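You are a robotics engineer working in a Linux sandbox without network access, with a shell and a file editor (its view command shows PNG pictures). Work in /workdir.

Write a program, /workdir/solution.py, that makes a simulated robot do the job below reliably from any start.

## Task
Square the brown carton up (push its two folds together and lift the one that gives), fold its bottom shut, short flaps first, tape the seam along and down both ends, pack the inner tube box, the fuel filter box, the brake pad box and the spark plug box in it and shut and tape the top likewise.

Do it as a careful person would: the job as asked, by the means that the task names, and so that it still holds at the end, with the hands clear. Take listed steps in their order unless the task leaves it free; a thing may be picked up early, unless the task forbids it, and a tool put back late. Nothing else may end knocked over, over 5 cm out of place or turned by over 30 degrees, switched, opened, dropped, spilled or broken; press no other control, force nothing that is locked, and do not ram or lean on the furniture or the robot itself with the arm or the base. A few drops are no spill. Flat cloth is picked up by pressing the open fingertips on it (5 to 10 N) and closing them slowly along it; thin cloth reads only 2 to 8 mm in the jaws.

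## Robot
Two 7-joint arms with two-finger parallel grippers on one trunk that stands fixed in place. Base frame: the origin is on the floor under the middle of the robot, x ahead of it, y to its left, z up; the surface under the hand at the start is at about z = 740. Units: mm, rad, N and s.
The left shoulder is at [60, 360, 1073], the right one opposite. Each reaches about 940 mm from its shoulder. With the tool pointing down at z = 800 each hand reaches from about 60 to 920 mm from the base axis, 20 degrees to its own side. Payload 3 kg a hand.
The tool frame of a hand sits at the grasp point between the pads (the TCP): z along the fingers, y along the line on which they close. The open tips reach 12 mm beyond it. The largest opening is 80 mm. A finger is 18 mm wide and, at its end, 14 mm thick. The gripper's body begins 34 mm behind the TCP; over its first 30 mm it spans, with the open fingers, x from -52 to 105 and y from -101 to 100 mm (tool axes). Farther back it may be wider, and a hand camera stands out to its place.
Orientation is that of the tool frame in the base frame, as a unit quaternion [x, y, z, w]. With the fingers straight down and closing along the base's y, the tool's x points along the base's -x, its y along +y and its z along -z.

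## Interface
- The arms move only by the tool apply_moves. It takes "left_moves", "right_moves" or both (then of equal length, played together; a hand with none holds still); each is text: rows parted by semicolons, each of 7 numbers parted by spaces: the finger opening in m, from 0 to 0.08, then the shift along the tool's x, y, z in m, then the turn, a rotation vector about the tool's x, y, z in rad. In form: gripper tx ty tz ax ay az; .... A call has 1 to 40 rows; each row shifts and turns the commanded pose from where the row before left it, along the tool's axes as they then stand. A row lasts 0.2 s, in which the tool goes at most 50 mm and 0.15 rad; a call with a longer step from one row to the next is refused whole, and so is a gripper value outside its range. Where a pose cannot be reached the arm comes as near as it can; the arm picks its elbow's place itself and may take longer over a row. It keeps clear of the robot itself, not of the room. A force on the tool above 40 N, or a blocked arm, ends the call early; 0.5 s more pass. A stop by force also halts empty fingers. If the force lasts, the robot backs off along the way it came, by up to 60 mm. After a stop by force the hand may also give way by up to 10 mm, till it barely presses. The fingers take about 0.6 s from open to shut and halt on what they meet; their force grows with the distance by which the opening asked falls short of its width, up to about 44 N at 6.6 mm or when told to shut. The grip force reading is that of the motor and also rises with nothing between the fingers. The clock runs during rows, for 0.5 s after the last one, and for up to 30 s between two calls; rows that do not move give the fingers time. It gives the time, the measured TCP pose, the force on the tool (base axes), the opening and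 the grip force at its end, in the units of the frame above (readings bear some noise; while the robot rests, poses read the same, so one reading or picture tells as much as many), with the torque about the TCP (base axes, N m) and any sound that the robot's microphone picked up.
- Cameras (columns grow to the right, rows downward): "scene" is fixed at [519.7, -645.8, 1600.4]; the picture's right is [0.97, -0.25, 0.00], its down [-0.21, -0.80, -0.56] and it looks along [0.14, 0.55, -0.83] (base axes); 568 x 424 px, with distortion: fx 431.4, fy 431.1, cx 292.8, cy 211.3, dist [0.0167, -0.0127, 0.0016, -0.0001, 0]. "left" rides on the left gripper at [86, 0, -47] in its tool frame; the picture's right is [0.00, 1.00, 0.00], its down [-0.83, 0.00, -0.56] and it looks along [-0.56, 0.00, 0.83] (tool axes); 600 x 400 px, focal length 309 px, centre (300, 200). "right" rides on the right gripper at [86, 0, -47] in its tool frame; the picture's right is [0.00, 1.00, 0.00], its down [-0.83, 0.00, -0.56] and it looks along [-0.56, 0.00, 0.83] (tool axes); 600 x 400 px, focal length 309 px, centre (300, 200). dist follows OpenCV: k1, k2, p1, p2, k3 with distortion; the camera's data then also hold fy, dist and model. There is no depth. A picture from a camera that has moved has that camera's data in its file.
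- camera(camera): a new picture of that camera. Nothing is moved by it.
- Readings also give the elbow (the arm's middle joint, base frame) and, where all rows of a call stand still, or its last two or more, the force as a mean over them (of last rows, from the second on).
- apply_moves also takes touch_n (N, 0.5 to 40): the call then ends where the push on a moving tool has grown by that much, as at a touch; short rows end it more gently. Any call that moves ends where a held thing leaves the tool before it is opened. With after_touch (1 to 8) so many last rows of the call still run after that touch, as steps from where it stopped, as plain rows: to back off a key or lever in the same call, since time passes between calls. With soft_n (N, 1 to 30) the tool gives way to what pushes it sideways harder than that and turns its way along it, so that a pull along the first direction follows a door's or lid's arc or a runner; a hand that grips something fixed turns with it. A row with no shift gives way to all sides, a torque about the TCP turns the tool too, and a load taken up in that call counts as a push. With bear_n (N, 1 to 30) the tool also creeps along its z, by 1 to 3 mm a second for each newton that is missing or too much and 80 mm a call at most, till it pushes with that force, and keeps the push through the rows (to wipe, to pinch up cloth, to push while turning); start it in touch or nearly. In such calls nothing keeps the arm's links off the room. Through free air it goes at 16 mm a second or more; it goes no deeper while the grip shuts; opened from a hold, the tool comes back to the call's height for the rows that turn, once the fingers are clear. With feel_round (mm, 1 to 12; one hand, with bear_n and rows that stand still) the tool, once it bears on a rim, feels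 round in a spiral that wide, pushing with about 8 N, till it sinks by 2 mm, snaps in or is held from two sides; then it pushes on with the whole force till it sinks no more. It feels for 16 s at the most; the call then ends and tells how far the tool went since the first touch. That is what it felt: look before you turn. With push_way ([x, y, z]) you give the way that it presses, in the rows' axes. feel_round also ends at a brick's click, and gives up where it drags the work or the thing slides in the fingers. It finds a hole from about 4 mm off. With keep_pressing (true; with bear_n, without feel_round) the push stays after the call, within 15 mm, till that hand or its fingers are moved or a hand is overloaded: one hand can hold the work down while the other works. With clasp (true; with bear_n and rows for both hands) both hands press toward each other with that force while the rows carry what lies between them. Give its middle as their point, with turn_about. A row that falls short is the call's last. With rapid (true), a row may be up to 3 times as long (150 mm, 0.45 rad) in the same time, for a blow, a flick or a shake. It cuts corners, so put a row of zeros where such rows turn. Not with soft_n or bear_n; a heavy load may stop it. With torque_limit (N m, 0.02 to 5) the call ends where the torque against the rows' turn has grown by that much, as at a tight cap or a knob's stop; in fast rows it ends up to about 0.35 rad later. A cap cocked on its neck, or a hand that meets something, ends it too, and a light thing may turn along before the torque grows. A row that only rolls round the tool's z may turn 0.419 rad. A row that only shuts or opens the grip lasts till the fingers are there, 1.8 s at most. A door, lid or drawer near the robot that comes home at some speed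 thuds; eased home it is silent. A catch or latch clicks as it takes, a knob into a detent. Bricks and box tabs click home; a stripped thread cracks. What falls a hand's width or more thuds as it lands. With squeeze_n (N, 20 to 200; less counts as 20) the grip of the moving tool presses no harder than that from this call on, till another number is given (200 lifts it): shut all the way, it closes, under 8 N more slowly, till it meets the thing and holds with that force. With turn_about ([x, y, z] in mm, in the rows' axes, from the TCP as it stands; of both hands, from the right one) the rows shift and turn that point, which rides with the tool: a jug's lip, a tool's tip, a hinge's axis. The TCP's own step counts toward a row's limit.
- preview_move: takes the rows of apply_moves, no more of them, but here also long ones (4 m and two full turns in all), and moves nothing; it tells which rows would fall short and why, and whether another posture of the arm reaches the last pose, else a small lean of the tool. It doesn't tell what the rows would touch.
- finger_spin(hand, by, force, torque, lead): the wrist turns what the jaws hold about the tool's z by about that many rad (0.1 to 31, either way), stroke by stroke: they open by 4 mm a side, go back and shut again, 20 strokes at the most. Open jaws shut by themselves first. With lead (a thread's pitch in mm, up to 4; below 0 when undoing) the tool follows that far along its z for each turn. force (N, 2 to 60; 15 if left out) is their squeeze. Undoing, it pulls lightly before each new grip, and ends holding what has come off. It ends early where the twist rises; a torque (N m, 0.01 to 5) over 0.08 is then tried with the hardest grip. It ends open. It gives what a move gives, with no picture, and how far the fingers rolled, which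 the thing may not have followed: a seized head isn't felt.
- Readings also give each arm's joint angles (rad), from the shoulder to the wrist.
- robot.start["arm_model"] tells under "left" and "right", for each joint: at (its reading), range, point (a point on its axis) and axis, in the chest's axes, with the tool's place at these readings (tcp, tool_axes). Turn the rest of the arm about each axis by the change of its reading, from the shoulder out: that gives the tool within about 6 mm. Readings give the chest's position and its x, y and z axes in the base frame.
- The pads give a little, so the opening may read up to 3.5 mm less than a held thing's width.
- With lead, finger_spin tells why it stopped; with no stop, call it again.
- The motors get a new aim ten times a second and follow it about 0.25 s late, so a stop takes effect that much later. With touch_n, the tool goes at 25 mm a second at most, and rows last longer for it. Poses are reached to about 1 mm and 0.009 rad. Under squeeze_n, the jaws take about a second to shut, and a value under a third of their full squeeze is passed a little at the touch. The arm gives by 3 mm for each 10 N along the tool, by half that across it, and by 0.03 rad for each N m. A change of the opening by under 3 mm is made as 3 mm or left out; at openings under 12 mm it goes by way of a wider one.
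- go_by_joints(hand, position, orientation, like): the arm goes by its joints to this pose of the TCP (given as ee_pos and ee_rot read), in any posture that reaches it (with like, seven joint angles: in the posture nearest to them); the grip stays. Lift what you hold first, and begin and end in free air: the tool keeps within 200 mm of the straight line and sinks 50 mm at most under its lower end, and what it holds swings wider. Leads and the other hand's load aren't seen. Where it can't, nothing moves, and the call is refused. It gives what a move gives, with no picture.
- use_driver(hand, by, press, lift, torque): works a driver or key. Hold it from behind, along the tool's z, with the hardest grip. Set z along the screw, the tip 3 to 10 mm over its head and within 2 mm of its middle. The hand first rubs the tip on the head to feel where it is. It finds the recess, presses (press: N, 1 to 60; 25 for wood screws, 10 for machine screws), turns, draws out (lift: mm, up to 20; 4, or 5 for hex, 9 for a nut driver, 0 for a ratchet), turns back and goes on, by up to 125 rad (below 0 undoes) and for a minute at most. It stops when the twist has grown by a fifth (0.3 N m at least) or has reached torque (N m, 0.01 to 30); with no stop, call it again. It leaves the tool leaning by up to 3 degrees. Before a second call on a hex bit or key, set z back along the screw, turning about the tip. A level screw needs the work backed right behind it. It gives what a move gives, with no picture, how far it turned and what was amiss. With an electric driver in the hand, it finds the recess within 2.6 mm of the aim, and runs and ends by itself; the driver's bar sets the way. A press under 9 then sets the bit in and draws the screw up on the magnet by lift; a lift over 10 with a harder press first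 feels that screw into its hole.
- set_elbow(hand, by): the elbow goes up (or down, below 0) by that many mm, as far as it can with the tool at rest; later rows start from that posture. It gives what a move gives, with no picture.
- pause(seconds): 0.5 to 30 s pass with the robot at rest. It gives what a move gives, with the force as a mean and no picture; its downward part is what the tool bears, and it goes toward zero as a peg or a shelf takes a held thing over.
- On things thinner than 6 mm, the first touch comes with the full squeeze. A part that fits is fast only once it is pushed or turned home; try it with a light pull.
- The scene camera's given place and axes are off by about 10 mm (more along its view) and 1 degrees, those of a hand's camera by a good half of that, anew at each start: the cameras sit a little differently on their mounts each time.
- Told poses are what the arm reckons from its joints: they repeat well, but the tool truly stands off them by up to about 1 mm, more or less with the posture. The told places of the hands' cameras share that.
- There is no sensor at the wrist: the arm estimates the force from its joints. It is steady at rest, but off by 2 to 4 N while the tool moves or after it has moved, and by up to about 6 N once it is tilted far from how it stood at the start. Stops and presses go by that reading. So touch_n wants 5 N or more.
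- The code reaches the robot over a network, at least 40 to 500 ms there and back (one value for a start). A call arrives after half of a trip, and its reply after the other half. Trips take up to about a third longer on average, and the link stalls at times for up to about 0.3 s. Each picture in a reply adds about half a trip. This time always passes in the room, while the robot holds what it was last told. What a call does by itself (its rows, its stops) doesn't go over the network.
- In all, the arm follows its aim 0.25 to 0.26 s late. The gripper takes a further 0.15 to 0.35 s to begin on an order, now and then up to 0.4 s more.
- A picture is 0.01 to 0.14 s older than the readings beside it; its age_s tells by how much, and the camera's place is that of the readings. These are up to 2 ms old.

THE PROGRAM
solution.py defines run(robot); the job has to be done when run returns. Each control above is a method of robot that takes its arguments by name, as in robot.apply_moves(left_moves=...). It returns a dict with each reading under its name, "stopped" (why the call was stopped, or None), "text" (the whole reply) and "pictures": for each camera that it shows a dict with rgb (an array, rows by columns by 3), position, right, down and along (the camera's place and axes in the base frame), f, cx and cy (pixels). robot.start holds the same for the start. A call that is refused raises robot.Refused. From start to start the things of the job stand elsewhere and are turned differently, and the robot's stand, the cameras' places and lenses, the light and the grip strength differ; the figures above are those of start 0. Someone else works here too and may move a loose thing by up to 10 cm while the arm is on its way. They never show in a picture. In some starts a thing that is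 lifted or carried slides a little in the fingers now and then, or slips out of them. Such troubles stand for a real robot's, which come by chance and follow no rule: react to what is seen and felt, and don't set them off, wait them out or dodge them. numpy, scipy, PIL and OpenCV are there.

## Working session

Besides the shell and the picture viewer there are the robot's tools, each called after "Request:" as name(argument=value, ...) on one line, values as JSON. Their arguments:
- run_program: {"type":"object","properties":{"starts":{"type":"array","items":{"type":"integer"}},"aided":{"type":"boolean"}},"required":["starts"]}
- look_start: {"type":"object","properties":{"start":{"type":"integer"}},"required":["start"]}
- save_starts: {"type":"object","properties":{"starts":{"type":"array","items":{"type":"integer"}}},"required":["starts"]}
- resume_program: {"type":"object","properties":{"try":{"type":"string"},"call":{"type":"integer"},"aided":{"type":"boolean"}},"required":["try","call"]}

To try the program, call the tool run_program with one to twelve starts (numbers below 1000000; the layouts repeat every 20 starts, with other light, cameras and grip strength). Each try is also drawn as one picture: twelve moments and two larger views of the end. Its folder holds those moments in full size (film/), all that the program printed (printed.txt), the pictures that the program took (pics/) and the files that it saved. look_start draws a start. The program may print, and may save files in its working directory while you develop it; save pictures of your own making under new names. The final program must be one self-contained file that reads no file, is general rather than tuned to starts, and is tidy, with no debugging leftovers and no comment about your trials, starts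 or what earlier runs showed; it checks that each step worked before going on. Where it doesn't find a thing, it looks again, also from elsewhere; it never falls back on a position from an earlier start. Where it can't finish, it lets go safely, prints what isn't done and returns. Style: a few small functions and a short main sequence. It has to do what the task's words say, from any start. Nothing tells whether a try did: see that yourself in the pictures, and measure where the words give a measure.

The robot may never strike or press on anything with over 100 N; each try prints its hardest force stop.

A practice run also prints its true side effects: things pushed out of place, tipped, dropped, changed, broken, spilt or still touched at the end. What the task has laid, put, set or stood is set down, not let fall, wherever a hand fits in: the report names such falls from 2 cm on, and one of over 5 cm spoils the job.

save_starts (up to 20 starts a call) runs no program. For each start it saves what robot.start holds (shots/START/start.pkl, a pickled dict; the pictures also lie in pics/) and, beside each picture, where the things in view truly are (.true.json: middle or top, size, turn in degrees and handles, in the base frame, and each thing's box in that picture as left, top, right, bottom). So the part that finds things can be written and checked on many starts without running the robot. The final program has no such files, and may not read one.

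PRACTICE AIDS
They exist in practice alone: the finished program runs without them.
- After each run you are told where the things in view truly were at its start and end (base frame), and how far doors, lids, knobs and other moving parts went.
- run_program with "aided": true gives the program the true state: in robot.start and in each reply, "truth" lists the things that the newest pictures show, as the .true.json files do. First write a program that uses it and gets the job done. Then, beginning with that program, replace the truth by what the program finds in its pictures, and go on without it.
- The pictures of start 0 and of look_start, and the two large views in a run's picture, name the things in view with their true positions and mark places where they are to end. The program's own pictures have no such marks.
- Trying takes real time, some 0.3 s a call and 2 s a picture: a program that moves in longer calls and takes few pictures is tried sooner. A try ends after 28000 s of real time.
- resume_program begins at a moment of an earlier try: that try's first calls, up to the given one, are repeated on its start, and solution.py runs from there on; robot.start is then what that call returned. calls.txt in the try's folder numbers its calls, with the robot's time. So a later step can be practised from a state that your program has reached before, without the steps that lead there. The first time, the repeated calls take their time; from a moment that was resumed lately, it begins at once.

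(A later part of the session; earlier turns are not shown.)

```bash
cd /workdir && cat build.sh && wc -l src/*.py dev/*.py && cat src/a_core.py
```

```text
#!/bin/bash
# build.sh [experiment [snapshot.pkl]]: solution.py = src/*.py (+ dev/dbg.py + BLOB + experiment)
cd /workdir
if [ -n "$1" ]; then cat src/*.py dev/dbg.py > solution.py
  if [ -n "$2" ]; then python3 -c "import base64,zlib,sys; print('BLOB = %r' % base64.b64encode(zlib.compress(open('$2','rb').read())))" >> solution.py; fi
  cat dev/$1.py >> solution.py
else cat src/*.py > solution.py; fi
python3 -m py_compile solution.py
   286 src/a_core.py
   105 src/b_things.py
   156 src/c_poses.py
   212 src/d_vision.py
   172 src/e_table.py
   174 src/f_carton.py
    77 src/g_take.py
    98 src/h_tape.py
    73 src/i_pack.py
    52 src/j_main.py
   104 dev/dbg.py
    21 dev/e1.py
    26 dev/e10.py
    52 dev/e11.py
    25 dev/e12.py
    37 dev/e13.py
    39 dev/e14.py
    14 dev/e15.py
    28 dev/e16.py
    21 dev/e17.py
    12 dev/e18.py
     7 dev/e19.py
    20 dev/e2.py
     3 dev/e20.py
    21 dev/e21.py
     5 dev/e22.py
    12 dev/e3.py
    38 dev/e4.py
    24 dev/e5.py
    13 dev/e6.py
    36 dev/e7.py
    27 dev/e8.py
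     6 dev/e9.py
    62 dev/fake.py
    14 dev/full.py
    31 dev/k1.py
    22 dev/k2.py
    12 dev/k3.py
    15 dev/k4.py
    18 dev/k5.py
    16 dev/k6.py
    25 dev/k7.py
    53 dev/kin.py
    15 dev/lay.py
    98 dev/lib.py
    24 dev/m1.py
    10 dev/m2.py
    10 dev/m3.py
    21 dev/off.py
    19 dev/show.py
    38 dev/t1.py
     5 dev/t10.py
    15 dev/t11.py
     4 dev/t12.py
    12 dev/t13.py
     8 dev/t2.py
    34 dev/t3.py
    27 dev/t4.py
     7 dev/t5.py
    22 dev/t6.py
    19 dev/t7.py
    10 dev/t8.py
    23 dev/t9.py
     8 dev/v1.py
    28 dev/v2.py
     7 dev/v3.py
    10 dev/v4.py
     6 dev/v5.py
    33 dev/v6.py
    13 dev/v7.py
    27 dev/vis.py
  2817 total
"""Squares a flat carton up, tapes its bottom, packs four boxes and tapes its top.

Lengths are in mm, angles in degrees (joints in rad), poses are 4 x 4 matrices in the base frame.
"""
import cv2
import numpy as np
from scipy.optimize import least_squares
from scipy.spatial import cKDTree
from scipy.spatial.transform import Rotation

HANDS = ('left', 'right')
SIDE = {'left': 1, 'right': -1}
X, Y, Z = np.eye(3)
TABLE = 740.0


class Trouble(Exception):
    """A step has not worked."""


# ---------------------------------------------------------------- geometry

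def unit(v):
    return np.asarray(v, float) / np.linalg.norm(v)


def sin(deg):
    return np.sin(np.radians(deg))


def cos(deg):
    return np.cos(np.radians(deg))


def rot(vec):
    return cv2.Rodrigues(np.array(vec, float))[0]


def rotvec(R):
    return cv2.Rodrigues(np.ascontiguousarray(R))[0].ravel()


def pose(p=(0, 0, 0), R=np.eye(3)):
    T = np.eye(4)
    T[:3, :3], T[:3, 3] = R, p
    return T


def shift(x=0, y=0, z=0):
    return pose((x, y, z))


def turn(axis, deg):
    return pose(R=rot(np.radians(deg) * np.asarray(axis)))


def inv(T):
    return pose(-T[:3, :3].T @ T[:3, 3], T[:3, :3].T)


def apply(T, points):
    return np.asarray(points, float) @ T[:3, :3].T + T[:3, 3]


def tool(point, along, camera_side, at=(0, 0, 0)):
    """The tool pose that has its point `at` on `point`, with the fingers `along` a direction."""
    z = unit(along)
    x = unit(camera_side - z * (z @ camera_side))
    R = np.column_stack([x, np.cross(z, x), z])
    return pose(np.asarray(point, float) - R @ at, R)


def between(A, B, s):
    R = A[:3, :3] @ rot(s * rotvec(A[:3, :3].T @ B[:3, :3]))
    return pose(A[:3, 3] + s * (B[:3, 3] - A[:3, 3]), R)


def gap(A, B):
    """The distance (mm) and the angle (rad) between two poses."""
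    return np.linalg.norm(A[:3, 3] - B[:3, 3]), np.linalg.norm(rotvec(A[:3, :3].T @ B[:3, :3]))


def raised(T, height):
    return shift(z=max(0, TABLE + height - T[2, 3])) @ T


def together(steps):
    """Both hands' paths from a list of their poses."""
    return {h: [step[h] for step in steps] for h in HANDS}


# ---------------------------------------------------------------- the arms

class Arm:
    """A model of one arm that follows a path as the real one does (damped least squares)."""

    def __init__(self, start, hand):
        model, chest = start['arm_model'][hand], np.array(start['chest position'])
        self.side, self.at = SIDE[hand], np.array(model['at'])
        self.low, self.high = np.array(model['range']).T
        self.points = np.array(model['point']) + chest
        self.axes = np.array([unit(a) for a in model['axis']])
        self.cross = np.array([np.cross(np.eye(3), a) for a in self.axes])
        self.tcp = pose(np.array(model['tcp']) + chest, rot(rotvec(np.array(model['tool_axes']).T)))

    def forward(self, q):
        """The tool's pose and each joint's point and axis."""
        d = (q - self.at)[:, None, None]
        T = np.tile(np.eye(4), (7, 1, 1))
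        T[:, :3, :3] += np.sin(d) * self.cross + (1 - np.cos(d)) * self.cross @ self.cross
        T[:, :3, 3] = self.points - np.einsum('nij,nj->ni', T[:, :3, :3], self.points)
        for i in range(1, 7):
            T[i] = T[i - 1] @ T[i]
        points = np.einsum('nij,nj->ni', T[:, :3, :3], self.points) + T[:, :3, 3]
        return T[6] @ self.tcp, points, np.einsum('nij,nj->ni', T[:, :3, :3], self.axes)

    def solve(self, goal, q, rounds=40, weight=1.0):
        """Joint angles near q for a pose, or None. With weight 0 only the position counts."""
        for _ in range(rounds):
            T, points, axes = self.forward(q)
            miss = np.r_[(goal[:3, 3] - T[:3, 3]) / 300, weight * rotvec(goal[:3, :3] @ T[:3, :3].T)]
            if np.abs(miss).max() < 1e-3:
                return q
            arm = (T[:3, 3] - points) / 300
            J = np.vstack([(axes[:, [1, 2, 0]] * arm[:, [2, 0, 1]] - axes[:, [2, 0, 1]] * arm[:, [1, 2, 0]]).T, weight * axes.T])
            step = J.T @ np.linalg.solve(J @ J.T + 1e-3 * np.eye(6), miss)
            free = (q + step > self.low) & (q + step < self.high)
            if not free.all():
                J = J * free
                step = J.T @ np.linalg.solve(J @ J.T + 1e-3 * np.eye(6), miss)
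            q = np.clip(q + step * 0.4 / max(0.4, np.abs(step).max()), self.low, self.high)
        return None

    def ease(self, q):
        """How far (about in rad) a posture is from joint limits, the table, the trunk and the shoulder's housing."""
        T, points, axes = self.forward(q)
        elbow, wrist, camera = points[3], points[5], apply(T, (108, 0, -25)) - points[1]
        housing = np.linalg.norm(camera - axes[1] * np.clip(camera @ axes[1], -85, 85))
        return min((q - self.low).min(), (self.high - q).min(), q[3] - 0.6, (elbow[2] - 950) / 250,
                   (self.side * elbow[1] - 60) / 250, (wrist[2] - 850) / 100, (housing - 80) / 150)

    def follow(self, q, path):
        """The least ease on a path that begins in the posture q (below 0: not all is reached), and the last posture."""
        A, least = self.forward(q)[0], self.ease(q)
        for B in path:
            mm, rad = gap(A, B)
            count = int(max(mm / 60, rad / 0.25)) + 1
            for k in range(1, count + 1):
                q = self.solve(between(A, B, k / count), q, 10)
                if q is None:
                    return -9.0, None
                least = min(least, self.ease(q))
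            A = B
        return least, q

    def best_posture(self, path, q, tries=40):
        """The posture in which to begin a path, preferring those near q, and its ease."""
        rng = np.random.default_rng(0)
        seeds = [q] + list(rng.uniform([-1.2, -0.3, -1.2, 1, -2, 0.2, -3.6], [1.2, 1.2, 1.2, 2.8, 2, 2.5, 2], (tries, 7)))
        found, best = [], (-np.inf, None, -9.0)
        for seed in seeds:
            new = self.solve(path[0], seed)
            if new is not None and all(np.abs(new - old).max() > 0.25 for old in found):
                found.append(new)
                ease = self.follow(new, path[1:])[0]
                score = min(ease, 0.5) - 0.04 * np.abs(new - q).sum()
                if score > best[0]:
                    best = score, new, ease
        return best[1:]

    def above(self, T, height):
        """The pose over T at some height, drawn towards the shoulder as far as the arm's reach asks."""
        T = raised(T, height)
        while True:
            wrist = apply(inv(T), self.points[1]) + 210 * Z
            if np.hypot(np.hypot(*wrist[:2]) - 88, wrist[2]) < 690:
                return T
            T = pose(10 * unit((self.points[1] - T[:3, 3]) * (1, 1, 0))) @ T


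class Rig:
    """The robot, with the poses and openings that its hands were last told."""

    def __init__(self, robot):
        self.robot, self.now = robot, robot.start
        self.arm = {h: Arm(robot.start, h) for h in HANDS}
        self.aim = {h: self.pose(h) for h in HANDS}
        self.jaw = {h: min(80.0, self.width(h)) for h in HANDS}

    def pose(self, hand):
        return pose(self.now[hand + '_ee_pos'], Rotation.from_quat(self.now[hand + '_ee_rot']).as_matrix())

    def joints(self, hand):
        return np.array(self.now[hand + '_joint angles'])

    def force(self, hand):
        return np.array(self.now[hand + '_contact_force'])

    def width(self, hand):
        return self.now[hand + '_gripper_width']

    def holds(self, hand):
        return self.jaw[hand] == 0 and self.width(hand) > 10

    def heard(self, sound):
        return any(sound in line for line in self.now['text'].splitlines() if line.startswith('heard'))

    def rows(self, hand, path):
        rows = []
        for A, B in zip([self.aim[hand]] + path, path):
            D = inv(A) @ B
            rows.append(' '.join('%.6f' % v for v in (self.jaw[hand] / 1000, *D[:3, 3] / 1000, *rotvec(D[:3, :3]))))
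        return '; '.join(rows)

    def move(self, step=35, swing=0.13, rest=0, options=None, **paths):
        """Moves one hand or both in step through their poses. Tells whether the move was cut short."""
        paths = {h: list(p) if np.ndim(p) == 3 else [p] for h, p in paths.items()}
        fine = {h: [self.aim[h]] for h in paths}
        for goals in zip(*paths.values()):
            legs = {h: (fine[h][-1], goal) for h, goal in zip(paths, goals)}
            count = int(max(max(mm / step, rad / swing) for mm, rad in (gap(*leg) for leg in legs.values()))) + 1
            for h, leg in legs.items():
                fine[h] += [between(*leg, k / count) for k in range(1, count + 1)]
        fine = {h: p[1:] + p[-1:] * rest for h, p in fine.items()}
        for first in range(0, len(next(iter(fine.values()))), 40):
            part = {h: p[first:first + 40] for h, p in fine.items()}
            self.now = self.robot.apply_moves(**{h + '_moves': self.rows(h, p) for h, p in part.items()}, **(options or {}))
            cut = self.now['stopped'] or 'out of reach' in self.now['text']
            for h, p in part.items():
                self.aim[h] = self.pose(h) if cut else p[-1]
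            if cut:
                return True
        return False

    def go(self, *args, **paths):
        """A move that nothing should cut short."""
        if self.move(*args, **paths):
            raise Trouble(self.now['stopped'] or 'a pose is out of reach')

    def grip(self, squeeze=None, **openings):
        self.jaw.update(openings)
        self.move(options=squeeze and {'squeeze_n': squeeze}, **{h: self.aim[h] for h in openings})

    def hop(self, hand, T, q):
        self.now = self.robot.go_by_joints(hand=hand, position=T[:3, 3].tolist(), like=q.tolist(),
                                           orientation=Rotation.from_matrix(T[:3, :3]).as_quat().tolist())
        self.aim[hand] = self.pose(hand)
        if self.now['stopped']:
            raise Trouble(self.now['stopped'])

    def swing_to(self, hand, T, q, depth=0):
        """Goes by the joints to the pose T in the posture q, halving the way where the arm refuses."""
        try:
            return self.hop(hand, T, q)
        except self.robot.Refused:
            if depth == 3:
                raise Trouble('the %s arm finds no way' % hand)
        arm = self.arm[hand]
        half = (self.joints(hand) + q) / 2
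        level = arm.solve(between(self.aim[hand], T, 0.5), half, weight=0.0)
        half = half if level is None else level
        self.swing_to(hand, arm.forward(half)[0], half, depth + 1)
        self.swing_to(hand, T, q, depth + 1)

    def travel(self, hand, path, height):
        """Goes by way of a safe height to the path's first pose, in a posture that suits all of the path."""
        arm = self.arm[hand]
        self.aim[hand] = self.pose(hand)
        up, over = arm.above(self.aim[hand], height), arm.above(path[0], height)
        ease = arm.follow(self.joints(hand), [up, over] + path)[0]
        q, best = (None, -9) if ease > 0.3 else arm.best_posture([over] + path, self.joints(hand))
        if max(ease, best) < 0:
            raise Trouble('the %s arm does not reach' % hand)
        if ease > min(best - 0.1, 0.3):
            self.go(48, **{hand: [up, over, path[0]]})
        else:
            if self.move(48, **{hand: up}) and self.now['stopped']:
                raise Trouble(self.now['stopped'])
            self.swing_to(hand, over, q)
            self.go(48, **{hand: path[0]})

    def bring(self, paths, height, jaw):
        """Both hands travel to the start of their paths."""
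        self.jaw.update(left=jaw, right=jaw)
        for hand in HANDS:
            self.travel(hand, paths[hand], height)
```

```bash
cd /workdir && cat src/b_things.py src/c_poses.py
```

```text
# ---------------------------------------------------------------- the things
# A shape is a list of convex parts, each given by its corners. Its frame lies on the table.

LONG, SHORT, FLAP, CARD = 210.0, 150.0, 75.0, 3.5
FLOOR = 2 * CARD
HINGE = {'bottom': 187.0, 'top': 112.5}     # the height of the long flaps' hinges with that side up
BOXES = {'inner tube box': ('blue', (105, 50, 44)), 'fuel filter box': ('green', (75, 42, 40)),
         'brake pad box': ('red', (80, 52, 22)), 'spark plug box': ('yellow', (88, 28, 26))}


def block(xs, ys, zs):
    return np.array([(x, y, z) for x in xs for y in ys for z in zs], float)


def drum(x, y, radius, zs):
    return np.array([(x + radius * cos(a), y + radius * sin(a), z) for a in range(0, 360, 15) for z in zs])


def box_shape(length, width, height, base=0):
    return lambda: [block((-length / 2, length / 2), (-width / 2, width / 2), (base, base + height))]


def box_sides(length, width, height):
    return box_shape(length, width, height), box_shape(length, height, width), box_shape(width, height, length)


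def gun_shape(face):
    """The tape gun on its good side (face 1) or turned over (-1), with its frame under the roll and x towards the roller."""
    parts = [block((-189, -59.5), (-37.5, -15.5), (16, 41)), drum(0, 0, 54, (4.5, 53)), drum(104.5, -59.2, 12, (2.5, 54))]
    return lambda: [part * (1, face, 1) for part in parts]


def flat_shape():
    """The flat carton, with its frame on the crease that rests on the table and y towards the left fold."""
    return [block((-131, 131), (0, 207), (0, CARD)), block((-131, 131), (-148, 60), (9, 12.7)), block((-128.5, 128.5), (60, 207), (5, 9))]


def shut_shape(side, skew, *flaps):
    """The carton with its bottom or its top up and shut, and x along its long side. Its corners are out of square by the skew."""
    walls = block((-LONG / 2 - CARD, LONG / 2 + CARD), (-SHORT / 2 - CARD, SHORT / 2 + CARD), (0, HINGE[side] + 1))
    return lambda: [part @ np.array([[1, 0, 0], [sin(skew), cos(skew), 0], [0, 0, 1]]) for part in (walls, *flaps)]


def open_shape(side):
    """The same with the upper flaps (both short ones, the left and the right one) folded inward by their angles."""
    def shape(skew, short, left, right):
        flaps = []
        for s, angle in ((1, left), (-1, right)):
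            flaps.append(apply(shift(s * LONG / 2, 0, HINGE[side] - CARD) @ turn(Y, -s * short), block((0, s * CARD), (-71, 71), (0, FLAP))))
            flaps.append(apply(shift(0, s * SHORT / 2, HINGE[side]) @ turn(X, s * angle), block((-103, 103), (0, s * CARD), (0, FLAP))))
        return shut_shape(side, skew, *flaps)()
    return shape


def lying_shape(far):
    """The carton on a short wall, leaning to the left by the skew. It reaches `far` beyond its walls' middle."""
    def shape(skew):
        corners = block((-130, far), (-SHORT / 2 - CARD, SHORT / 2 + CARD), (0, LONG + 2 * CARD))
        return [corners @ np.array([[1, 0, 0], [0, 1, 0], [0, sin(skew), cos(skew)]])]
    return shape


def solid(xs, ys, zs, spacing=12):
    """Points all through a block."""
    return block(*(np.linspace(a, b, int(abs(b - a) / spacing) + 2) for a, b in (xs, ys, zs)))


def hand_points(jaw):
    """Points all through a hand, in its tool frame: body, camera, bracket, wrist and fingers."""
    parts = [((-20, 20), (-102, 102), (-105, -34)), ((20, 106), (-12, 12), (-82, -50)), ((-52, -20), (-17, 17), (-82, -46)),
             ((-45, 45), (-45, 45), (-260, -105), 20)]
    for s in (1, -1):
        parts += [((-9, 9), (s * jaw / 2, s * (jaw / 2 + 14)), (-10, 12), 7), ((-10, 10), (s * jaw / 2, s * (jaw / 2 + 25)), (-34, -12), 7)]
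    return np.vstack([solid(*part) for part in parts])


class Thing:
    """A thing on the table, with a shape for each side that it may lie on. Its state is x, y, yaw and the
    angles that its shape takes."""

    def __init__(self, name, colour, *sides):
        self.name, self.colour, self.sides, self.shape, self.state = name, colour, sides, sides[0], np.zeros(3)
        self.ground = 'bare'        # the colour that it is seen against

    @property
    def size(self):
        return np.ptp(self.shape()[0], axis=0)

    @property
    def frame(self):
        return place(*self.state[:3])

    def become(self, shape, frame, *angles):
        self.shape, self.state = shape, np.r_[frame[:2, 3], np.degrees(np.arctan2(frame[1, 0], frame[0, 0])), angles]

    def parts(self, state=None):
        state = self.state if state is None else state
        T = place(*state[:3])
        return [apply(T, part) for part in self.shape(*state[3:])]


def place(x, y, yaw):
    return pose((x, y, TABLE)) @ turn(Z, yaw)


# ---------------------------------------------------------------- hand poses on the carton
# `rim` is the standing carton's frame at the height of its long flaps' hinges.

# A quarter turn away from the robot: the middle's height before and after, the spot to hold, the hands' lean and slope.
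FLIPS = {'stand': (108.5, 130.5, (0, 45), -58, 14), 'tip': (130.5, 108.5, (-30, 20), -58, 0), 'right': (108.5, 59, (-38, 55), -75, 14)}

# A finger's way round a flap: the flap's angle, the distance from the hinge and the finger's outward lean.
SHORT_ARC = ((-12, 58, 3), (0, 58, 3), (20, 56, 5), (40, 52, 9), (60, 48, 12), (90, 42, 15), (130, 42, 13), (90, 42, 15), (55, 48, 12))
LONG_ARC = ((-66, 92, 30), (-72, 64, 30), (-56, 58, 30), (-35, 58, 25), (-15, 58, 20), (0, 58, 20), (20, 56, 20), (40, 52, 25),
            (60, 48, 30), (75, 46, 30), (88, 46, 30))
END_ARC = ((40, 100), (40, 42), (22, 35), (7, 21), (2, 10), (0, 0), (0, -9))      # the y and z of end_hold


def lifted(poses, mm):
    return {h: shift(z=mm) @ T for h, T in poses.items()}


def station(spot, hand):
    """A pose beside the work spot in which the hand's camera sees all of the carton."""
    out = SIDE[hand] * spot[:3, 1]
    return tool(spot[:3, 3] + 250 * out + 290 * Z, -Z * cos(14) - out * sin(14), out)


def drag_poses(edge, z):
    """Both hands with their fingertips on top of the flat carton."""
    return {'left': edge @ tool((0, 165, z), -Z * cos(15) - Y * sin(15), Y, at=(-9, 0, 12)),
            'right': edge @ tool((0, -80, z), -Z, -Y, at=(0, 0, 12))}


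def fold_poses(edge, left, right, leans=(0, 0), press=0.0):
    """Both hands with the sides of their fingers on the two folds. `edge` is the frame of the crease that rests
    on the table; the long wall rises from it to the left by the angle `left`, the short one by `right`."""
    skin = CARD * sin((left + right) / 2) - press
    folds = (0, LONG * cos(left) + skin, 5 + LONG * sin(left)), (0, -SHORT * cos(right) - skin, 6 + SHORT * sin(right))
    return {h: edge @ tool(fold, (0, -SIDE[h] * sin(lean), -cos(lean)), SIDE[h] * Y, at=(-9, 0, 8))
            for h, fold, lean in zip(HANDS, folds, leans)}


def opening_stages(edge, spot):
    """The carton opens past square, so that its creases set, on its way to the spot, and lies down there on a
    short wall. Each stage holds the arguments of fold_poses."""
    last = spot @ shift(y=SHORT / 2 + 1)
    stages = [(between(edge, last, (1 - cos(a)) / (1 - cos(66.5))), a, a, [np.clip(0.8 * a - 12, 0, 32)] * 2, max(0, 180 * cos(a) - 165))
              for a in (6, 10, 15, 22, 30, 37, 45, 52, 60, 64, 66.5)]
    return stages + [(last, left, right, (32, lean), 0) for left, right, lean in ((60, 55, 32), (62, 36, 28), (65, 24, 20), (68, 16, 20))]


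def flip_poses(flip, here, there, angle, lift, squeeze):
    """Both hands with their fingertips on the long walls, `angle` degrees into a quarter turn from here to there."""
    before, after, (x, z), lean, slope = FLIPS[flip]
    middle = between(here, there, angle / 90) @ shift(z=before * cos(angle) + after * sin(angle) + lift) @ turn(Y, angle)
    top = X * sin(lean) + Z * cos(lean)
    return {h: middle @ tool((x, s * (SHORT / 2 + CARD - squeeze), z), -s * Y * cos(slope) - top * sin(slope), top, at=(9, 0, 12))
            for h, s in SIDE.items()}


def flip_way(flip, here, there):
    return [flip_poses(flip, here, there, angle, 12, 4) for angle in range(0, 91, 10)] + [flip_poses(flip, here, there, 90, 1, 4)]


def wall_poses(frame, z, gap):
    """Both hands from above, with their fingertips `gap` away from the long walls."""
    return {h: frame @ tool((0, s * (SHORT / 2 + CARD + gap), z), -s * Y - Z, s * Y, at=(-9, 0, 12)) for h, s in SIDE.items()}


def flap_pose(hinge, out, camera_side, angle, radius, lean, finger=0.0, aside=0):
    """A fingertip (at the tool's y = `finger`) on the outside of a flap that is folded by `angle`."""
    along, face = Z * cos(angle) - out * sin(angle), out * cos(angle) + Z * sin(angle)
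    T = tool(hinge + radius * along, -Z * cos(lean) - out * sin(lean) - aside, camera_side, at=(0, finger, 5))
    return pose(face * (CARD + np.abs(face @ T[:3, :3]) @ (9, 7, 7))) @ T


def short_flap_poses(rim, *arc):
    """The left hand's inner finger on the far short flap and the right one's on the near one."""
    return {h: rim @ flap_pose(s * X * LONG / 2 - Z * CARD, s * X, s * (Y * cos(10) + X * sin(10)), *arc, finger=-47, aside=0.45 * s * Y)
            for h, s in SIDE.items()}


def long_flap_pose(rim, hand, *arc):
    s = SIDE[hand]
    return rim @ flap_pose(np.array([18 - 28 * s, s * SHORT / 2, 0]), s * Y, s * Y, *arc)


def short_hold(rim, z, y=48):
    """The left hand with a finger on each short flap, clear of the right long flap's way."""
    return rim @ tool((0, y, z), -Z, Y, at=(0, 0, 12))


def end_hold(rim, z, y=0):
    """The left hand with a finger on each long flap, at their near end."""
    return rim @ shift(-62, y, CARD + z) @ turn(Z, -35) @ turn(Y, -25) @ tool((0, 0, 0), -Z, -X, at=(9, 0, 12))


def side_hold(rim, z):
    """The left hand with a finger on the left long flap, clear of the tape's way."""
    return rim @ shift(z=z) @ flap_pose(np.array([20, SHORT / 2, 0]), Y, -X, 90, 17, 42, finger=-47)


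def spread_poses(rim, angle):
    """Both hands on the insides of the long flaps, which are bent outward by `angle`."""
    lean = 15 if angle < 30 else 5
    return {h: rim @ tool((0, s * (SHORT / 2 + 58 * sin(angle)), 58 * cos(angle)), -Z * cos(lean) - s * Y * sin(lean), s * Y, at=(9, 0, 12))
            for h, s in SIDE.items()}


# Ways to hold a box by one end: the hand's tilt, and how far in from the end and down from the top it grips.
BOX_GRIPS = ((0, 25, 2), (24, 14, 7), (35, 6, 3))


def box_grip(box, tilt, inward, down):
    length, _, height = box.size
    return tool((inward - length / 2, 0, height - down), X * sin(tilt) - Z * cos(tilt), X)


def shove_pose(thing, yaw, lean):
    """The shut fingers on top of a thing."""
    top = thing.frame @ shift(z=np.vstack(thing.shape())[:, 2].max())
    return top @ turn(Z, yaw) @ turn(Y, lean) @ tool((0, 0, 0), -Z, X, at=(9 * np.sign(lean), 0, 12))


def put_pose(frame, x, y):
    """The hand as deep in the carton as its body, which lies across the long walls, lets it go."""
    return frame @ tool((x, y, 81), -Z, -np.sign(x) * X)


def peer_pose(frame, x):
    """A pose from which the hand's camera sees all of the carton's floor."""
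    return frame @ tool((28 * np.sign(x), 0, 262), -np.sign(x) * X * sin(15) - Z * cos(15), -np.sign(x) * X)


# The gun is held tilted, so that its handle's end rests against the hand's camera and its weight cannot turn it.
GUN_GRIP = shift(-78.5, -26.2, 27) @ turn(Y, -17) @ tool((0, 0, 0), -Z, -X)
ROLLER = np.array([105, -57.2, 29])
HANDLE = 22.0       # its width between the fingers
LEG = 52.0          # how far the tape runs down the ends

# The way of the handle's end (x, z, the fingers' tilt) when the gun is lifted till it hangs, and when it is laid down again.
GUN_UP = ((-171, 28, 0), (-171, 330, 25), (-171, 330, 0))
GUN_DOWN = ((55, 330, 0), (55, 330, 25), *((116 - 287 * cos(a) + 28 * sin(a), 287 * sin(a) + 28 * cos(a), a / 3) for a in (72, 55, 35, 20, 8, 0)))


def hang_pose(face, camera_side, x, z, tilt):
    return tool((x, -26.5 * face, z), X * sin(tilt) - Z * cos(tilt), camera_side)


def roller_pose(rim, x, z, lean):
    """The right hand with the gun's roller at (x, z) across the seam and the handle leaning towards the robot."""
    return rim @ shift(x, 0, z) @ turn(Y, -lean) @ pose(R=np.column_stack([-Z, X, -Y])) @ pose(-ROLLER) @ GUN_GRIP


def roller_path(rim, way, step):
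    """The poses in which the roller runs straight from one (x, z, lean) to the next."""
    legs = [np.linspace(a, b, int(np.abs(np.subtract(a, b) * (1, 1, 3)).max() / step) + 2)[1:] for a, b in zip(way, way[1:])]
    return [roller_pose(rim, *point) for point in np.vstack(legs)]
```

```bash
cd /workdir && cat src/d_vision.py src/e_table.py
```

```text
# ---------------------------------------------------------------- seeing

class View:
    """A picture of a hand's camera with its colour masks. `mount` is that camera's error: a shift and a turn."""

    def __init__(self, picture, mount):
        self.mount, self.f, self.centre = mount, picture['f'], np.array([picture['cx'], picture['cy']]) - 0.5
        self.told = pose(picture['position'], np.column_stack([picture[k] for k in ('right', 'down', 'along')]))
        self.rgb = cv2.GaussianBlur(picture['rgb'].astype(np.float32), (0, 0), 0.7)
        light = np.log(self.rgb + 8)
        red, blue = light[..., 0] - light[..., 1], light[..., 2] - light[..., 1]
        teal = np.hypot(red + 0.34, blue - 0.02) < 0.16
        if teal.mean() > 0.03:      # the table's own colour takes the colour cast out
            red, blue = red - np.median(red[teal]) - 0.34, blue - np.median(blue[teal]) + 0.02
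        hue, depth = np.degrees(np.arctan2(blue, red)), np.hypot(red, blue)
        bare = np.hypot(red + 0.34, blue - 0.02) < 0.13
        masks = {'bare': bare,
                 'brown': (hue > -76) & (hue < -40) & (depth > 0.15) & (depth < 0.62),
                 'orange': (hue > -72) & (hue < -45) & (depth > 0.55),
                 'yellow': (hue > -105) & (hue < -74) & (depth > 0.4),
                 'green': (hue > -165) & (hue < -120) & (depth > 0.25) & ~bare,
                 'red': (np.abs(hue) < 18) & (depth > 0.25),
                 'blue': (hue > 105) & (hue < 155) & (blue > 0.22)}
        self.masks = {name: mask.astype(np.float32) for name, mask in masks.items()}

    def camera(self, mount=None):
        mount = self.mount if mount is None else mount
        return self.told @ pose(mount[:3], rot(np.radians(mount[3:])))

    def project(self, points, mount=None):
        seen = apply(inv(self.camera(mount)), points)
        return self.centre + self.f * seen[..., :2] / np.maximum(seen[..., 2:], 1)

    def read(self, image, pixels):
        """The image's values at these pixels; not a number outside the picture."""
        grid = np.clip(pixels, -9, 9999).astype(np.float32).reshape(-1, pixels.shape[-2], 2)
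        values = cv2.remap(image, grid, None, cv2.INTER_LINEAR, borderValue=(np.nan,) * 3)
        return values.reshape(pixels.shape[:-1] + image.shape[2:])

    def body(self, thing):
        """The mask that is true all over a thing: printed ones are whatever is not their ground."""
        return self.masks['brown'] if thing.colour == 'brown' else 1 - self.masks[thing.ground]

    def outline(self, parts, spacing=5):
        """Points along the outline of some parts, as weights of their corners, with the outward normals."""
        pixels = self.project(np.vstack(parts))
        cover, weights, normals, first = np.zeros(self.rgb.shape[:2], np.uint8), [], [], 0
        for part in parts:
            own = np.clip(pixels[first:first + len(part)], -3000, 3000)
            hull = first + cv2.convexHull(own.astype(np.float32), returnPoints=False).ravel()
            cv2.fillConvexPoly(cover, np.round(own[hull - first]).astype(np.int32), 1)
            first += len(part)
            for a, b in zip(hull, np.roll(hull, -1)):
                run = pixels[b] - pixels[a]
                count = min(80, int(np.hypot(*run) / spacing + 0.6))
                for share in (np.arange(count) + 0.5) / max(count, 1):
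                    weights.append(np.bincount([a, b], [1 - share, share], len(pixels)))
                    normals.append(unit((run[1], -run[0])))
        weights, normals = np.reshape(weights, (-1, len(pixels))), np.reshape(normals, (-1, 2))
        if not len(weights):
            return weights, normals
        clear = self.read(cover.astype(np.float32), self.project(weights @ np.vstack(parts)) + 2.5 * normals) < 0.1
        return weights[clear], normals[clear]

    def edges(self, thing, reach):
        """The thing's edges within `reach` pixels of its outline: the outline's weights and normals, where each
        edge was found, and the number of points at which the picture speaks against the outline."""
        parts = thing.parts()
        weights, normals = self.outline(parts)
        if not len(weights):
            return weights, normals, normals, 0
        pixels, steps = self.project(weights @ np.vstack(parts)), np.arange(-reach - 4, reach + 5)
        lines = pixels[:, None] + steps[:, None] * normals[:, None]
        body, rows = self.read(self.body(thing), lines), np.arange(len(lines))[:, None]
        drop = np.nan_to_num(body[:, 1:-7] + body[:, 2:-6] - body[:, 6:-2] - body[:, 7:-1]) / 2
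        best = np.argmax(drop - 0.3 * np.abs(steps[4:-4]) / reach, 1)[:, None]
        slope = np.nan_to_num(np.square(np.diff(self.read(self.rgb, lines), axis=1)).sum(2))
        near = best + np.arange(1, 7)
        sharp = slope[rows, near] ** 2 + 1e-6
        offset = (sharp * (steps[near] + 0.5)).sum(1) / sharp.sum(1)
        found = drop[rows, best][:, 0] > 0.6
        inside = self.read(self.masks[thing.ground], pixels - (reach + 2) * normals)
        outside = self.read(self.masks[thing.colour], pixels + (reach + 2) * normals)
        against = np.sum(~found & ((inside > 0.5) | (outside > 0.5)))
        return weights[found], normals[found], (pixels + offset[:, None] * normals)[found], against


def refine(things, views, reaches=(9, 5, 3), mounts=()):
    """Fits the things' outlines to the edges in the views; the mounts that are given are fitted along with them."""
    unknowns = [thing.state for thing in things] + list(mounts)
    first, cuts = np.concatenate(unknowns), np.cumsum([len(u) for u in unknowns])[:-1]
    prior = np.concatenate([thing.state for thing in things] + [0 * m for m in mounts])
    spread = np.concatenate([np.full(len(thing.state), 30.0) for thing in things] + [[3, 3, 6, 0.3, 0.3, 0.3]] * len(mounts))

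    def misses(values):
        for unknown, value in zip(unknowns, np.split(values, cuts)):
            unknown[:] = value
        corners = {thing: np.vstack(thing.parts()) for thing in things}
        return np.concatenate([((view.project(weights @ corners[thing]) - pixels) * normals).sum(1)
                               for thing, view, weights, normals, pixels, _ in edges] + [(values - prior) / spread])

    for reach in reaches:
        edges = [(thing, view, *view.edges(thing, reach)) for thing in things for view in views]
        first = least_squares(misses, first, loss='cauchy', f_scale=reach / 4, x_scale=spread, max_nfev=8, diff_step=None).x
        misses(first)


def agreement(thing, views):
    """The share of the thing's outline that the views bear out."""
    middle = np.vstack(thing.parts()).mean(0)
    edges = [view.edges(thing, int(np.clip(3 * view.f / np.linalg.norm(view.told[:3, 3] - middle), 2, 5))) for view in views]
    found, against = sum(len(e[0]) for e in edges), sum(e[3] for e in edges)
    return found / (found + against + 6)


def rough_states(thing, views, span, yaws):
    """The states within `span` of the present one, best first, in which the thing's outline best fits the masks."""
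    steps = np.linspace(-span, span, 2 * min(14, int(span / 3)) + 1)
    shifts = block(steps, steps, [0])
    ranked = []
    for yaw in yaws:
        state = thing.state + np.eye(len(thing.state))[2] * yaw
        parts, score = thing.parts(state), np.zeros(len(shifts))
        for view in views:
            weights, normals = view.outline(parts, 12)
            if len(weights):
                pixels = view.project(weights @ np.vstack(parts) + shifts[:, None])
                for depth in (2, 5, 9):
                    drop = view.read(view.body(thing), pixels - depth * normals) - view.read(view.body(thing), pixels + depth * normals)
                    own = view.read(view.masks[thing.colour], pixels - depth * normals)
                    score += np.nan_to_num(drop + 0.3 * own).sum(1)
        state[:2] += shifts[np.argmax(score), :2]
        ranked.append((score.max(), state))
    return [state for _, state in sorted(ranked, key=lambda entry: -entry[0])]


def search(thing, views, span, yaws):
    """Looks for a thing around its state and tells how well the best fit agrees with the views."""
    fits = []
    for state in rough_states(thing, views, span, yaws)[:2]:
        thing.state = state
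        refine([thing], views)
        fits.append((agreement(thing, views), thing.state))
    fit, thing.state = max(fits, key=lambda entry: entry[0])
    return fit


CELL = 5
GRID = np.stack(np.meshgrid(np.arange(150, 1150, CELL), np.arange(-1000, 550, CELL), [TABLE], indexing='ij'), -1)[:, :, 0]


def top_view(views, colour, height=0):
    """For each cell of the table: in how many views a colour shows at that height, and how many views show the cell."""
    values = np.array([view.read(view.masks[colour], view.project(GRID + height * Z)) for view in views])
    return np.nansum(values, 0), np.isfinite(values).sum(0)


def share(views, colour, height, size):
    """The share of a colour in the square of that size around each cell."""
    count, seen = top_view(views, colour, height)
    return cv2.blur(count / np.maximum(seen, 1), (int(size / CELL),) * 2)


def footprint(parts):
    cells = np.zeros(GRID.shape[:2], np.uint8)
    for part in parts:
        corners = np.round((part[:, 1::-1] - GRID[0, 0, 1::-1]) / CELL * 4).astype(np.int32)
        cv2.fillConvexPoly(cells, cv2.convexHull(corners), 1, shift=2)
    return cells > 0


def grown(cells, mm):
    return cv2.distanceTransform((~cells).astype(np.uint8), cv2.DIST_L2, 5) * CELL <= mm


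def table_top(views):
    """The cells that are seen bare, and the table: the convex area around the large patches of them."""
    bare = cv2.morphologyEx((top_view(views, 'bare')[0] > 0.7).astype(np.uint8), cv2.MORPH_OPEN, np.ones((3, 3)))
    _, patches, stats, _ = cv2.connectedComponentsWithStats(bare)
    bare = (patches > 0) & (stats[patches, cv2.CC_STAT_AREA] > 600)
    if not bare.any():
        raise Trouble('the table is not in view')
    return bare, footprint([GRID[bare]])


def find(thing, views, area):
    """Looks for a thing all over an area, beginning where its colours are thickest."""
    if thing.colour == 'brown':
        score, middle, yaws = share(views, 'brown', 10, 280), (0, 30), range(-42, 43, 7)
    elif thing.colour == 'orange':
        score, middle, yaws = share(views, 'orange', 53, 110) * share(views, 'blue', 53, 60), (0, 0), range(-180, 180, 8)
    else:
        score, middle, yaws = share(views, thing.colour, thing.parts()[0][:, 2].max() - TABLE, 60), (0, 0), range(-90, 90, 12)
    score, best = score * area, (0.0, thing.state)
    for _ in range(3):
        if best[0] < 0.7 and score.max() > 0.01:
            spot = GRID.reshape(-1, 3)[np.argmax(score)]
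            score[np.linalg.norm(GRID - spot, axis=2) < 80] = 0
            thing.state = np.r_[spot[:2] - middle, 0]
            best = max(best, (search(thing, views, 45, yaws), thing.state), key=lambda entry: entry[0])
    fit, thing.state = best
    return fit


def find_any_side(thing, views, area, shapes):
    fits = []
    for thing.shape in shapes:
        fits.append((find(thing, views, area), thing.shape, thing.state))
    fit, thing.shape, thing.state = max(fits, key=lambda entry: entry[0])
    return fit


# ---------------------------------------------------------------- what is where

SURVEY = [{h: tool((570, y, TABLE + 380), (-sin(15), 0, -cos(15)), -X) for h, y in zip(HANDS, (-40, -420))},
          {h: tool((600, y, TABLE + 330), (0, SIDE[h] * sin(18), -cos(18)), SIDE[h] * Y) for h, y in zip(HANDS, (70, -530))},
          {h: tool((560, y, TABLE + 190), -Z, SIDE[h] * Y - 0.5 * X) for h, y in zip(HANDS, (-60, -440))}]
OFFSETS = ((0, 0, 0), (-90, 40, 20), (60, -40, 40))


def stacked(cells, height, spacing):
    return (GRID[cells] + np.arange(height, 0, -spacing)[:, None, None] * Z).reshape(-1, 3)


class Table:
    """The table and the things on it, as the hands' cameras show them."""

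    def __init__(self, rig):
        self.rig, self.mounts = rig, {h: np.zeros(6) for h in HANDS}
        self.carton, self.gun = Thing('carton', 'brown', flat_shape), Thing('tape gun', 'orange', gun_shape(1), gun_shape(-1))
        self.boxes = [Thing(name, colour, *box_sides(*size)) for name, (colour, size) in BOXES.items()]
        self.loose, self.packed = [self.gun] + self.boxes, []
        self.area = self.other = self.spot = self.home = None

    def look(self, *hands):
        return [View(self.rig.robot.camera(camera=h)['pictures'][h], self.mounts[h]) for h in hands]

    def survey(self):
        """Finds all things, the table's outline and whatever else stands on it, and calibrates the cameras."""
        things, views = [self.carton] + self.loose, []
        for offset in OFFSETS:
            for poses in SURVEY:
                self.rig.move(48, **{h: shift(*offset) @ T for h, T in poses.items()})
                views = views[-5:] + self.look('left')
                views = views[-5:] + self.look('right')
            bare, self.area = table_top(views)
            rest = self.area & (GRID[..., 1] > -800)
            for thing in things:
                find(thing, views, rest)
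                rest &= ~grown(footprint(thing.parts()), 10)
            refine(things, views, (12, 8, 5, 3), list(self.mounts.values()))
            missing = [thing.name for thing in things if agreement(thing, views) < 0.65]
            if not missing:
                break
        else:
            raise Trouble('cannot find the ' + ', the '.join(missing))
        known = grown(footprint(self.carton.parts()), 12) | grown(footprint(sum((t.parts() for t in self.loose), [])), 30)
        other = self.area & ~bare & ~known & (top_view(views, 'bare')[1] > 1)
        other = cv2.morphologyEx(other.astype(np.uint8), cv2.MORPH_OPEN, np.ones((7, 7))) > 0
        self.other, self.home = stacked(other & grown(~other, 10), 270, 10), self.gun.frame

    def room(self, ignored):
        """A function that tells how far some points stay from all but one of the things on the table, up to 25 mm."""
        parts = [part for thing in [self.carton] + self.loose if thing is not ignored for part in thing.parts()]
        tree = cKDTree(np.vstack([self.other] + [stacked(footprint([part]), part[:, 2].max() - TABLE, 6) for part in parts]))
        return lambda points: min(25.0, tree.query(points, distance_upper_bound=25)[0].min())

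    def overhang(self, points):
        """How far some points lie beyond the table's outline."""
        cells = np.clip(np.round((points[:, :2] - GRID[0, 0, :2]) / CELL).astype(int), 0, np.array(self.area.shape) - 1)
        return CELL * cv2.distanceTransform((~self.area).astype(np.uint8), cv2.DIST_L2, 3)[tuple(cells.T)].max()

    def track(self, thing, views):
        """Brings a thing's state up to date. Tells whether the views show the thing."""
        before = thing.state.copy()
        refine([thing], views, (14, 8, 4, 3))
        if agreement(thing, views) < 0.7:
            thing.state = before.copy()
            if search(thing, views, 120, range(-36, 37, 9)) < 0.6:
                thing.state = before
                return False
        return True

    def check(self, thing, *hands):
        """Looks at a thing from where the hands are and, failing that, from elsewhere. Tells whether it was
        found where it was thought to be, with the hands unmoved."""
        before = thing.frame
        if self.track(thing, self.look(*hands)):
            mm, rad = gap(before, thing.frame)
            return mm < 12 and rad < 0.12
        self.seek(thing, *hands)
        return False

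    def seek(self, thing, *hands):
        """Looks for a thing from several places: the carton near where it was, any other all over the table."""
        for offset in OFFSETS:
            views = []
            for poses in SURVEY[:2]:
                for hand in hands:
                    self.rig.travel(hand, [shift(*offset) @ poses[hand]], 330)
                views += self.look(*hands)
            if self.track(thing, views) if thing is self.carton else find_any_side(thing, views, self.area, thing.sides) > 0.6:
                return
        raise Trouble('cannot find the ' + thing.name)

    def inspect(self, *hands):
        """The hands go to their stations and look at the carton. Tells whether it has the shape that it should have."""
        for hand in hands:
            self.rig.travel(hand, [station(self.spot, hand)], 290)
        return self.track(self.carton, self.look(*hands))


# ---------------------------------------------------------------- planning

def swept(steps, jaw):
    """The points that the hands pass through in some steps."""
    hand = hand_points(jaw)
    return np.vstack([apply(T, hand) for poses in steps for T in poses.values()])


def thinned(points, spacing=8):
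    return points[np.unique(np.round(points / spacing), axis=0, return_index=True)[1]]


def level(frame):
    """The frame turned to face the robot squarely."""
    return pose(frame[:3, 3])


def work_points():
    """The space that the carton, the hands and the gun take up around the work spot, in its frame."""
    spot, lying = np.eye(4), turn(Z, -WORK_YAW)
    steps = [flip_poses(flip, *ends, angle, 0, squeeze) for flip, ends in (('stand', (lying, spot)), ('tip', (spot, lying)), ('right', (lying, spot)))
             for angle, squeeze in ((0, -30), (0, 4), (45, 4), (90, 4), (90, -25))]
    steps.append({'left': shift(y=70) @ flip_poses('stand', lying, spot, 0, 0, -30)['left']})
    carton = [solid((-109, 109), (-79, 79), (0, 260)), apply(lying, solid((-135, 135), (-79, 79), (0, 260))), solid((109, 232), (-30, 30), (100, 260))]
    points = thinned(np.vstack([swept(steps, 44)] + carton))
    return points[(points[:, 2] < 85) | (points[:, 0] > 120)]


WORK_YAW = 20


def plan_spot(table):
    """The work spot: both arms reach it for all steps, and it has the most room."""
    room, points, options = table.room(table.carton), work_points(), []
    for x in range(480, 621, 10):
        for reach in range(715, 776, 10):
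            spot = place(x, 360 - np.sqrt(reach ** 2 - (x - 60) ** 2), WORK_YAW)
            strain = abs(reach - 745) / 10 + abs(x - 545) / 30 + table.overhang(apply(level(spot), [(-105, 0, 0)])) / 2
            options.append((min(room(apply(spot, points)), 12) - strain, len(options), spot))
    return max(options)[2]


def opening_room(room, edge, spot):
    """The room that the hands and the carton have while it is opened from this place."""
    stages = opening_stages(edge, spot)[::2]
    hands = swept([fold_poses(edge, 0, 0, press=-7)] + [fold_poses(*stage) for stage in stages], 40)
    walls = [apply(T @ turn(X, angle), solid((-131, 131), (0, length), (0, 0)))
             for T, left, right, _, _ in [(edge, 0, 0, 0, 0)] + stages for angle, length in ((left, LONG), (-right, -SHORT))]
    points = np.vstack([hands] + walls)
    return room(points[points[:, 2] < TABLE + 85])


def plan_edge(table):
    """The place for the flat carton that leaves room to open it and takes the least dragging."""
    room, edge, options = table.room(table.carton), table.carton.frame, []
    card = solid((-131, 131), (-SHORT, LONG), (8, 8))
    least = min(room(apply(edge, card)), 8) - 2
    yaw = table.carton.state[2]
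    moves = [(x, y, a) for x in range(-120, 61, 15) for y in range(-90, 91, 15) for a in (0, -yaw / 2, -yaw, -10, 10)]
    for x, y, a in sorted(moves, key=lambda m: np.linalg.norm(np.multiply(m, (1, 1, 3)))):
        there = shift(x, y) @ edge @ turn(Z, a)
        stretch = np.linalg.norm(apply(there, (0, LONG, 0))[:2] - (60, 360))
        if stretch < 765 and table.overhang(apply(there, [(-70, -SHORT, 0), (-70, LONG, 0)])) < 25 \
                and min(room(apply(between(edge, there, s), card)) for s in (0.3, 0.6, 1)) > least:
            options.append((opening_room(room, there, level(table.spot)), -len(options), there))
            if options[-1][0] > 7 or len(options) > 150:
                break
    if not options:
        raise Trouble('there is no room for the carton')
    return max(options)[::2]
```

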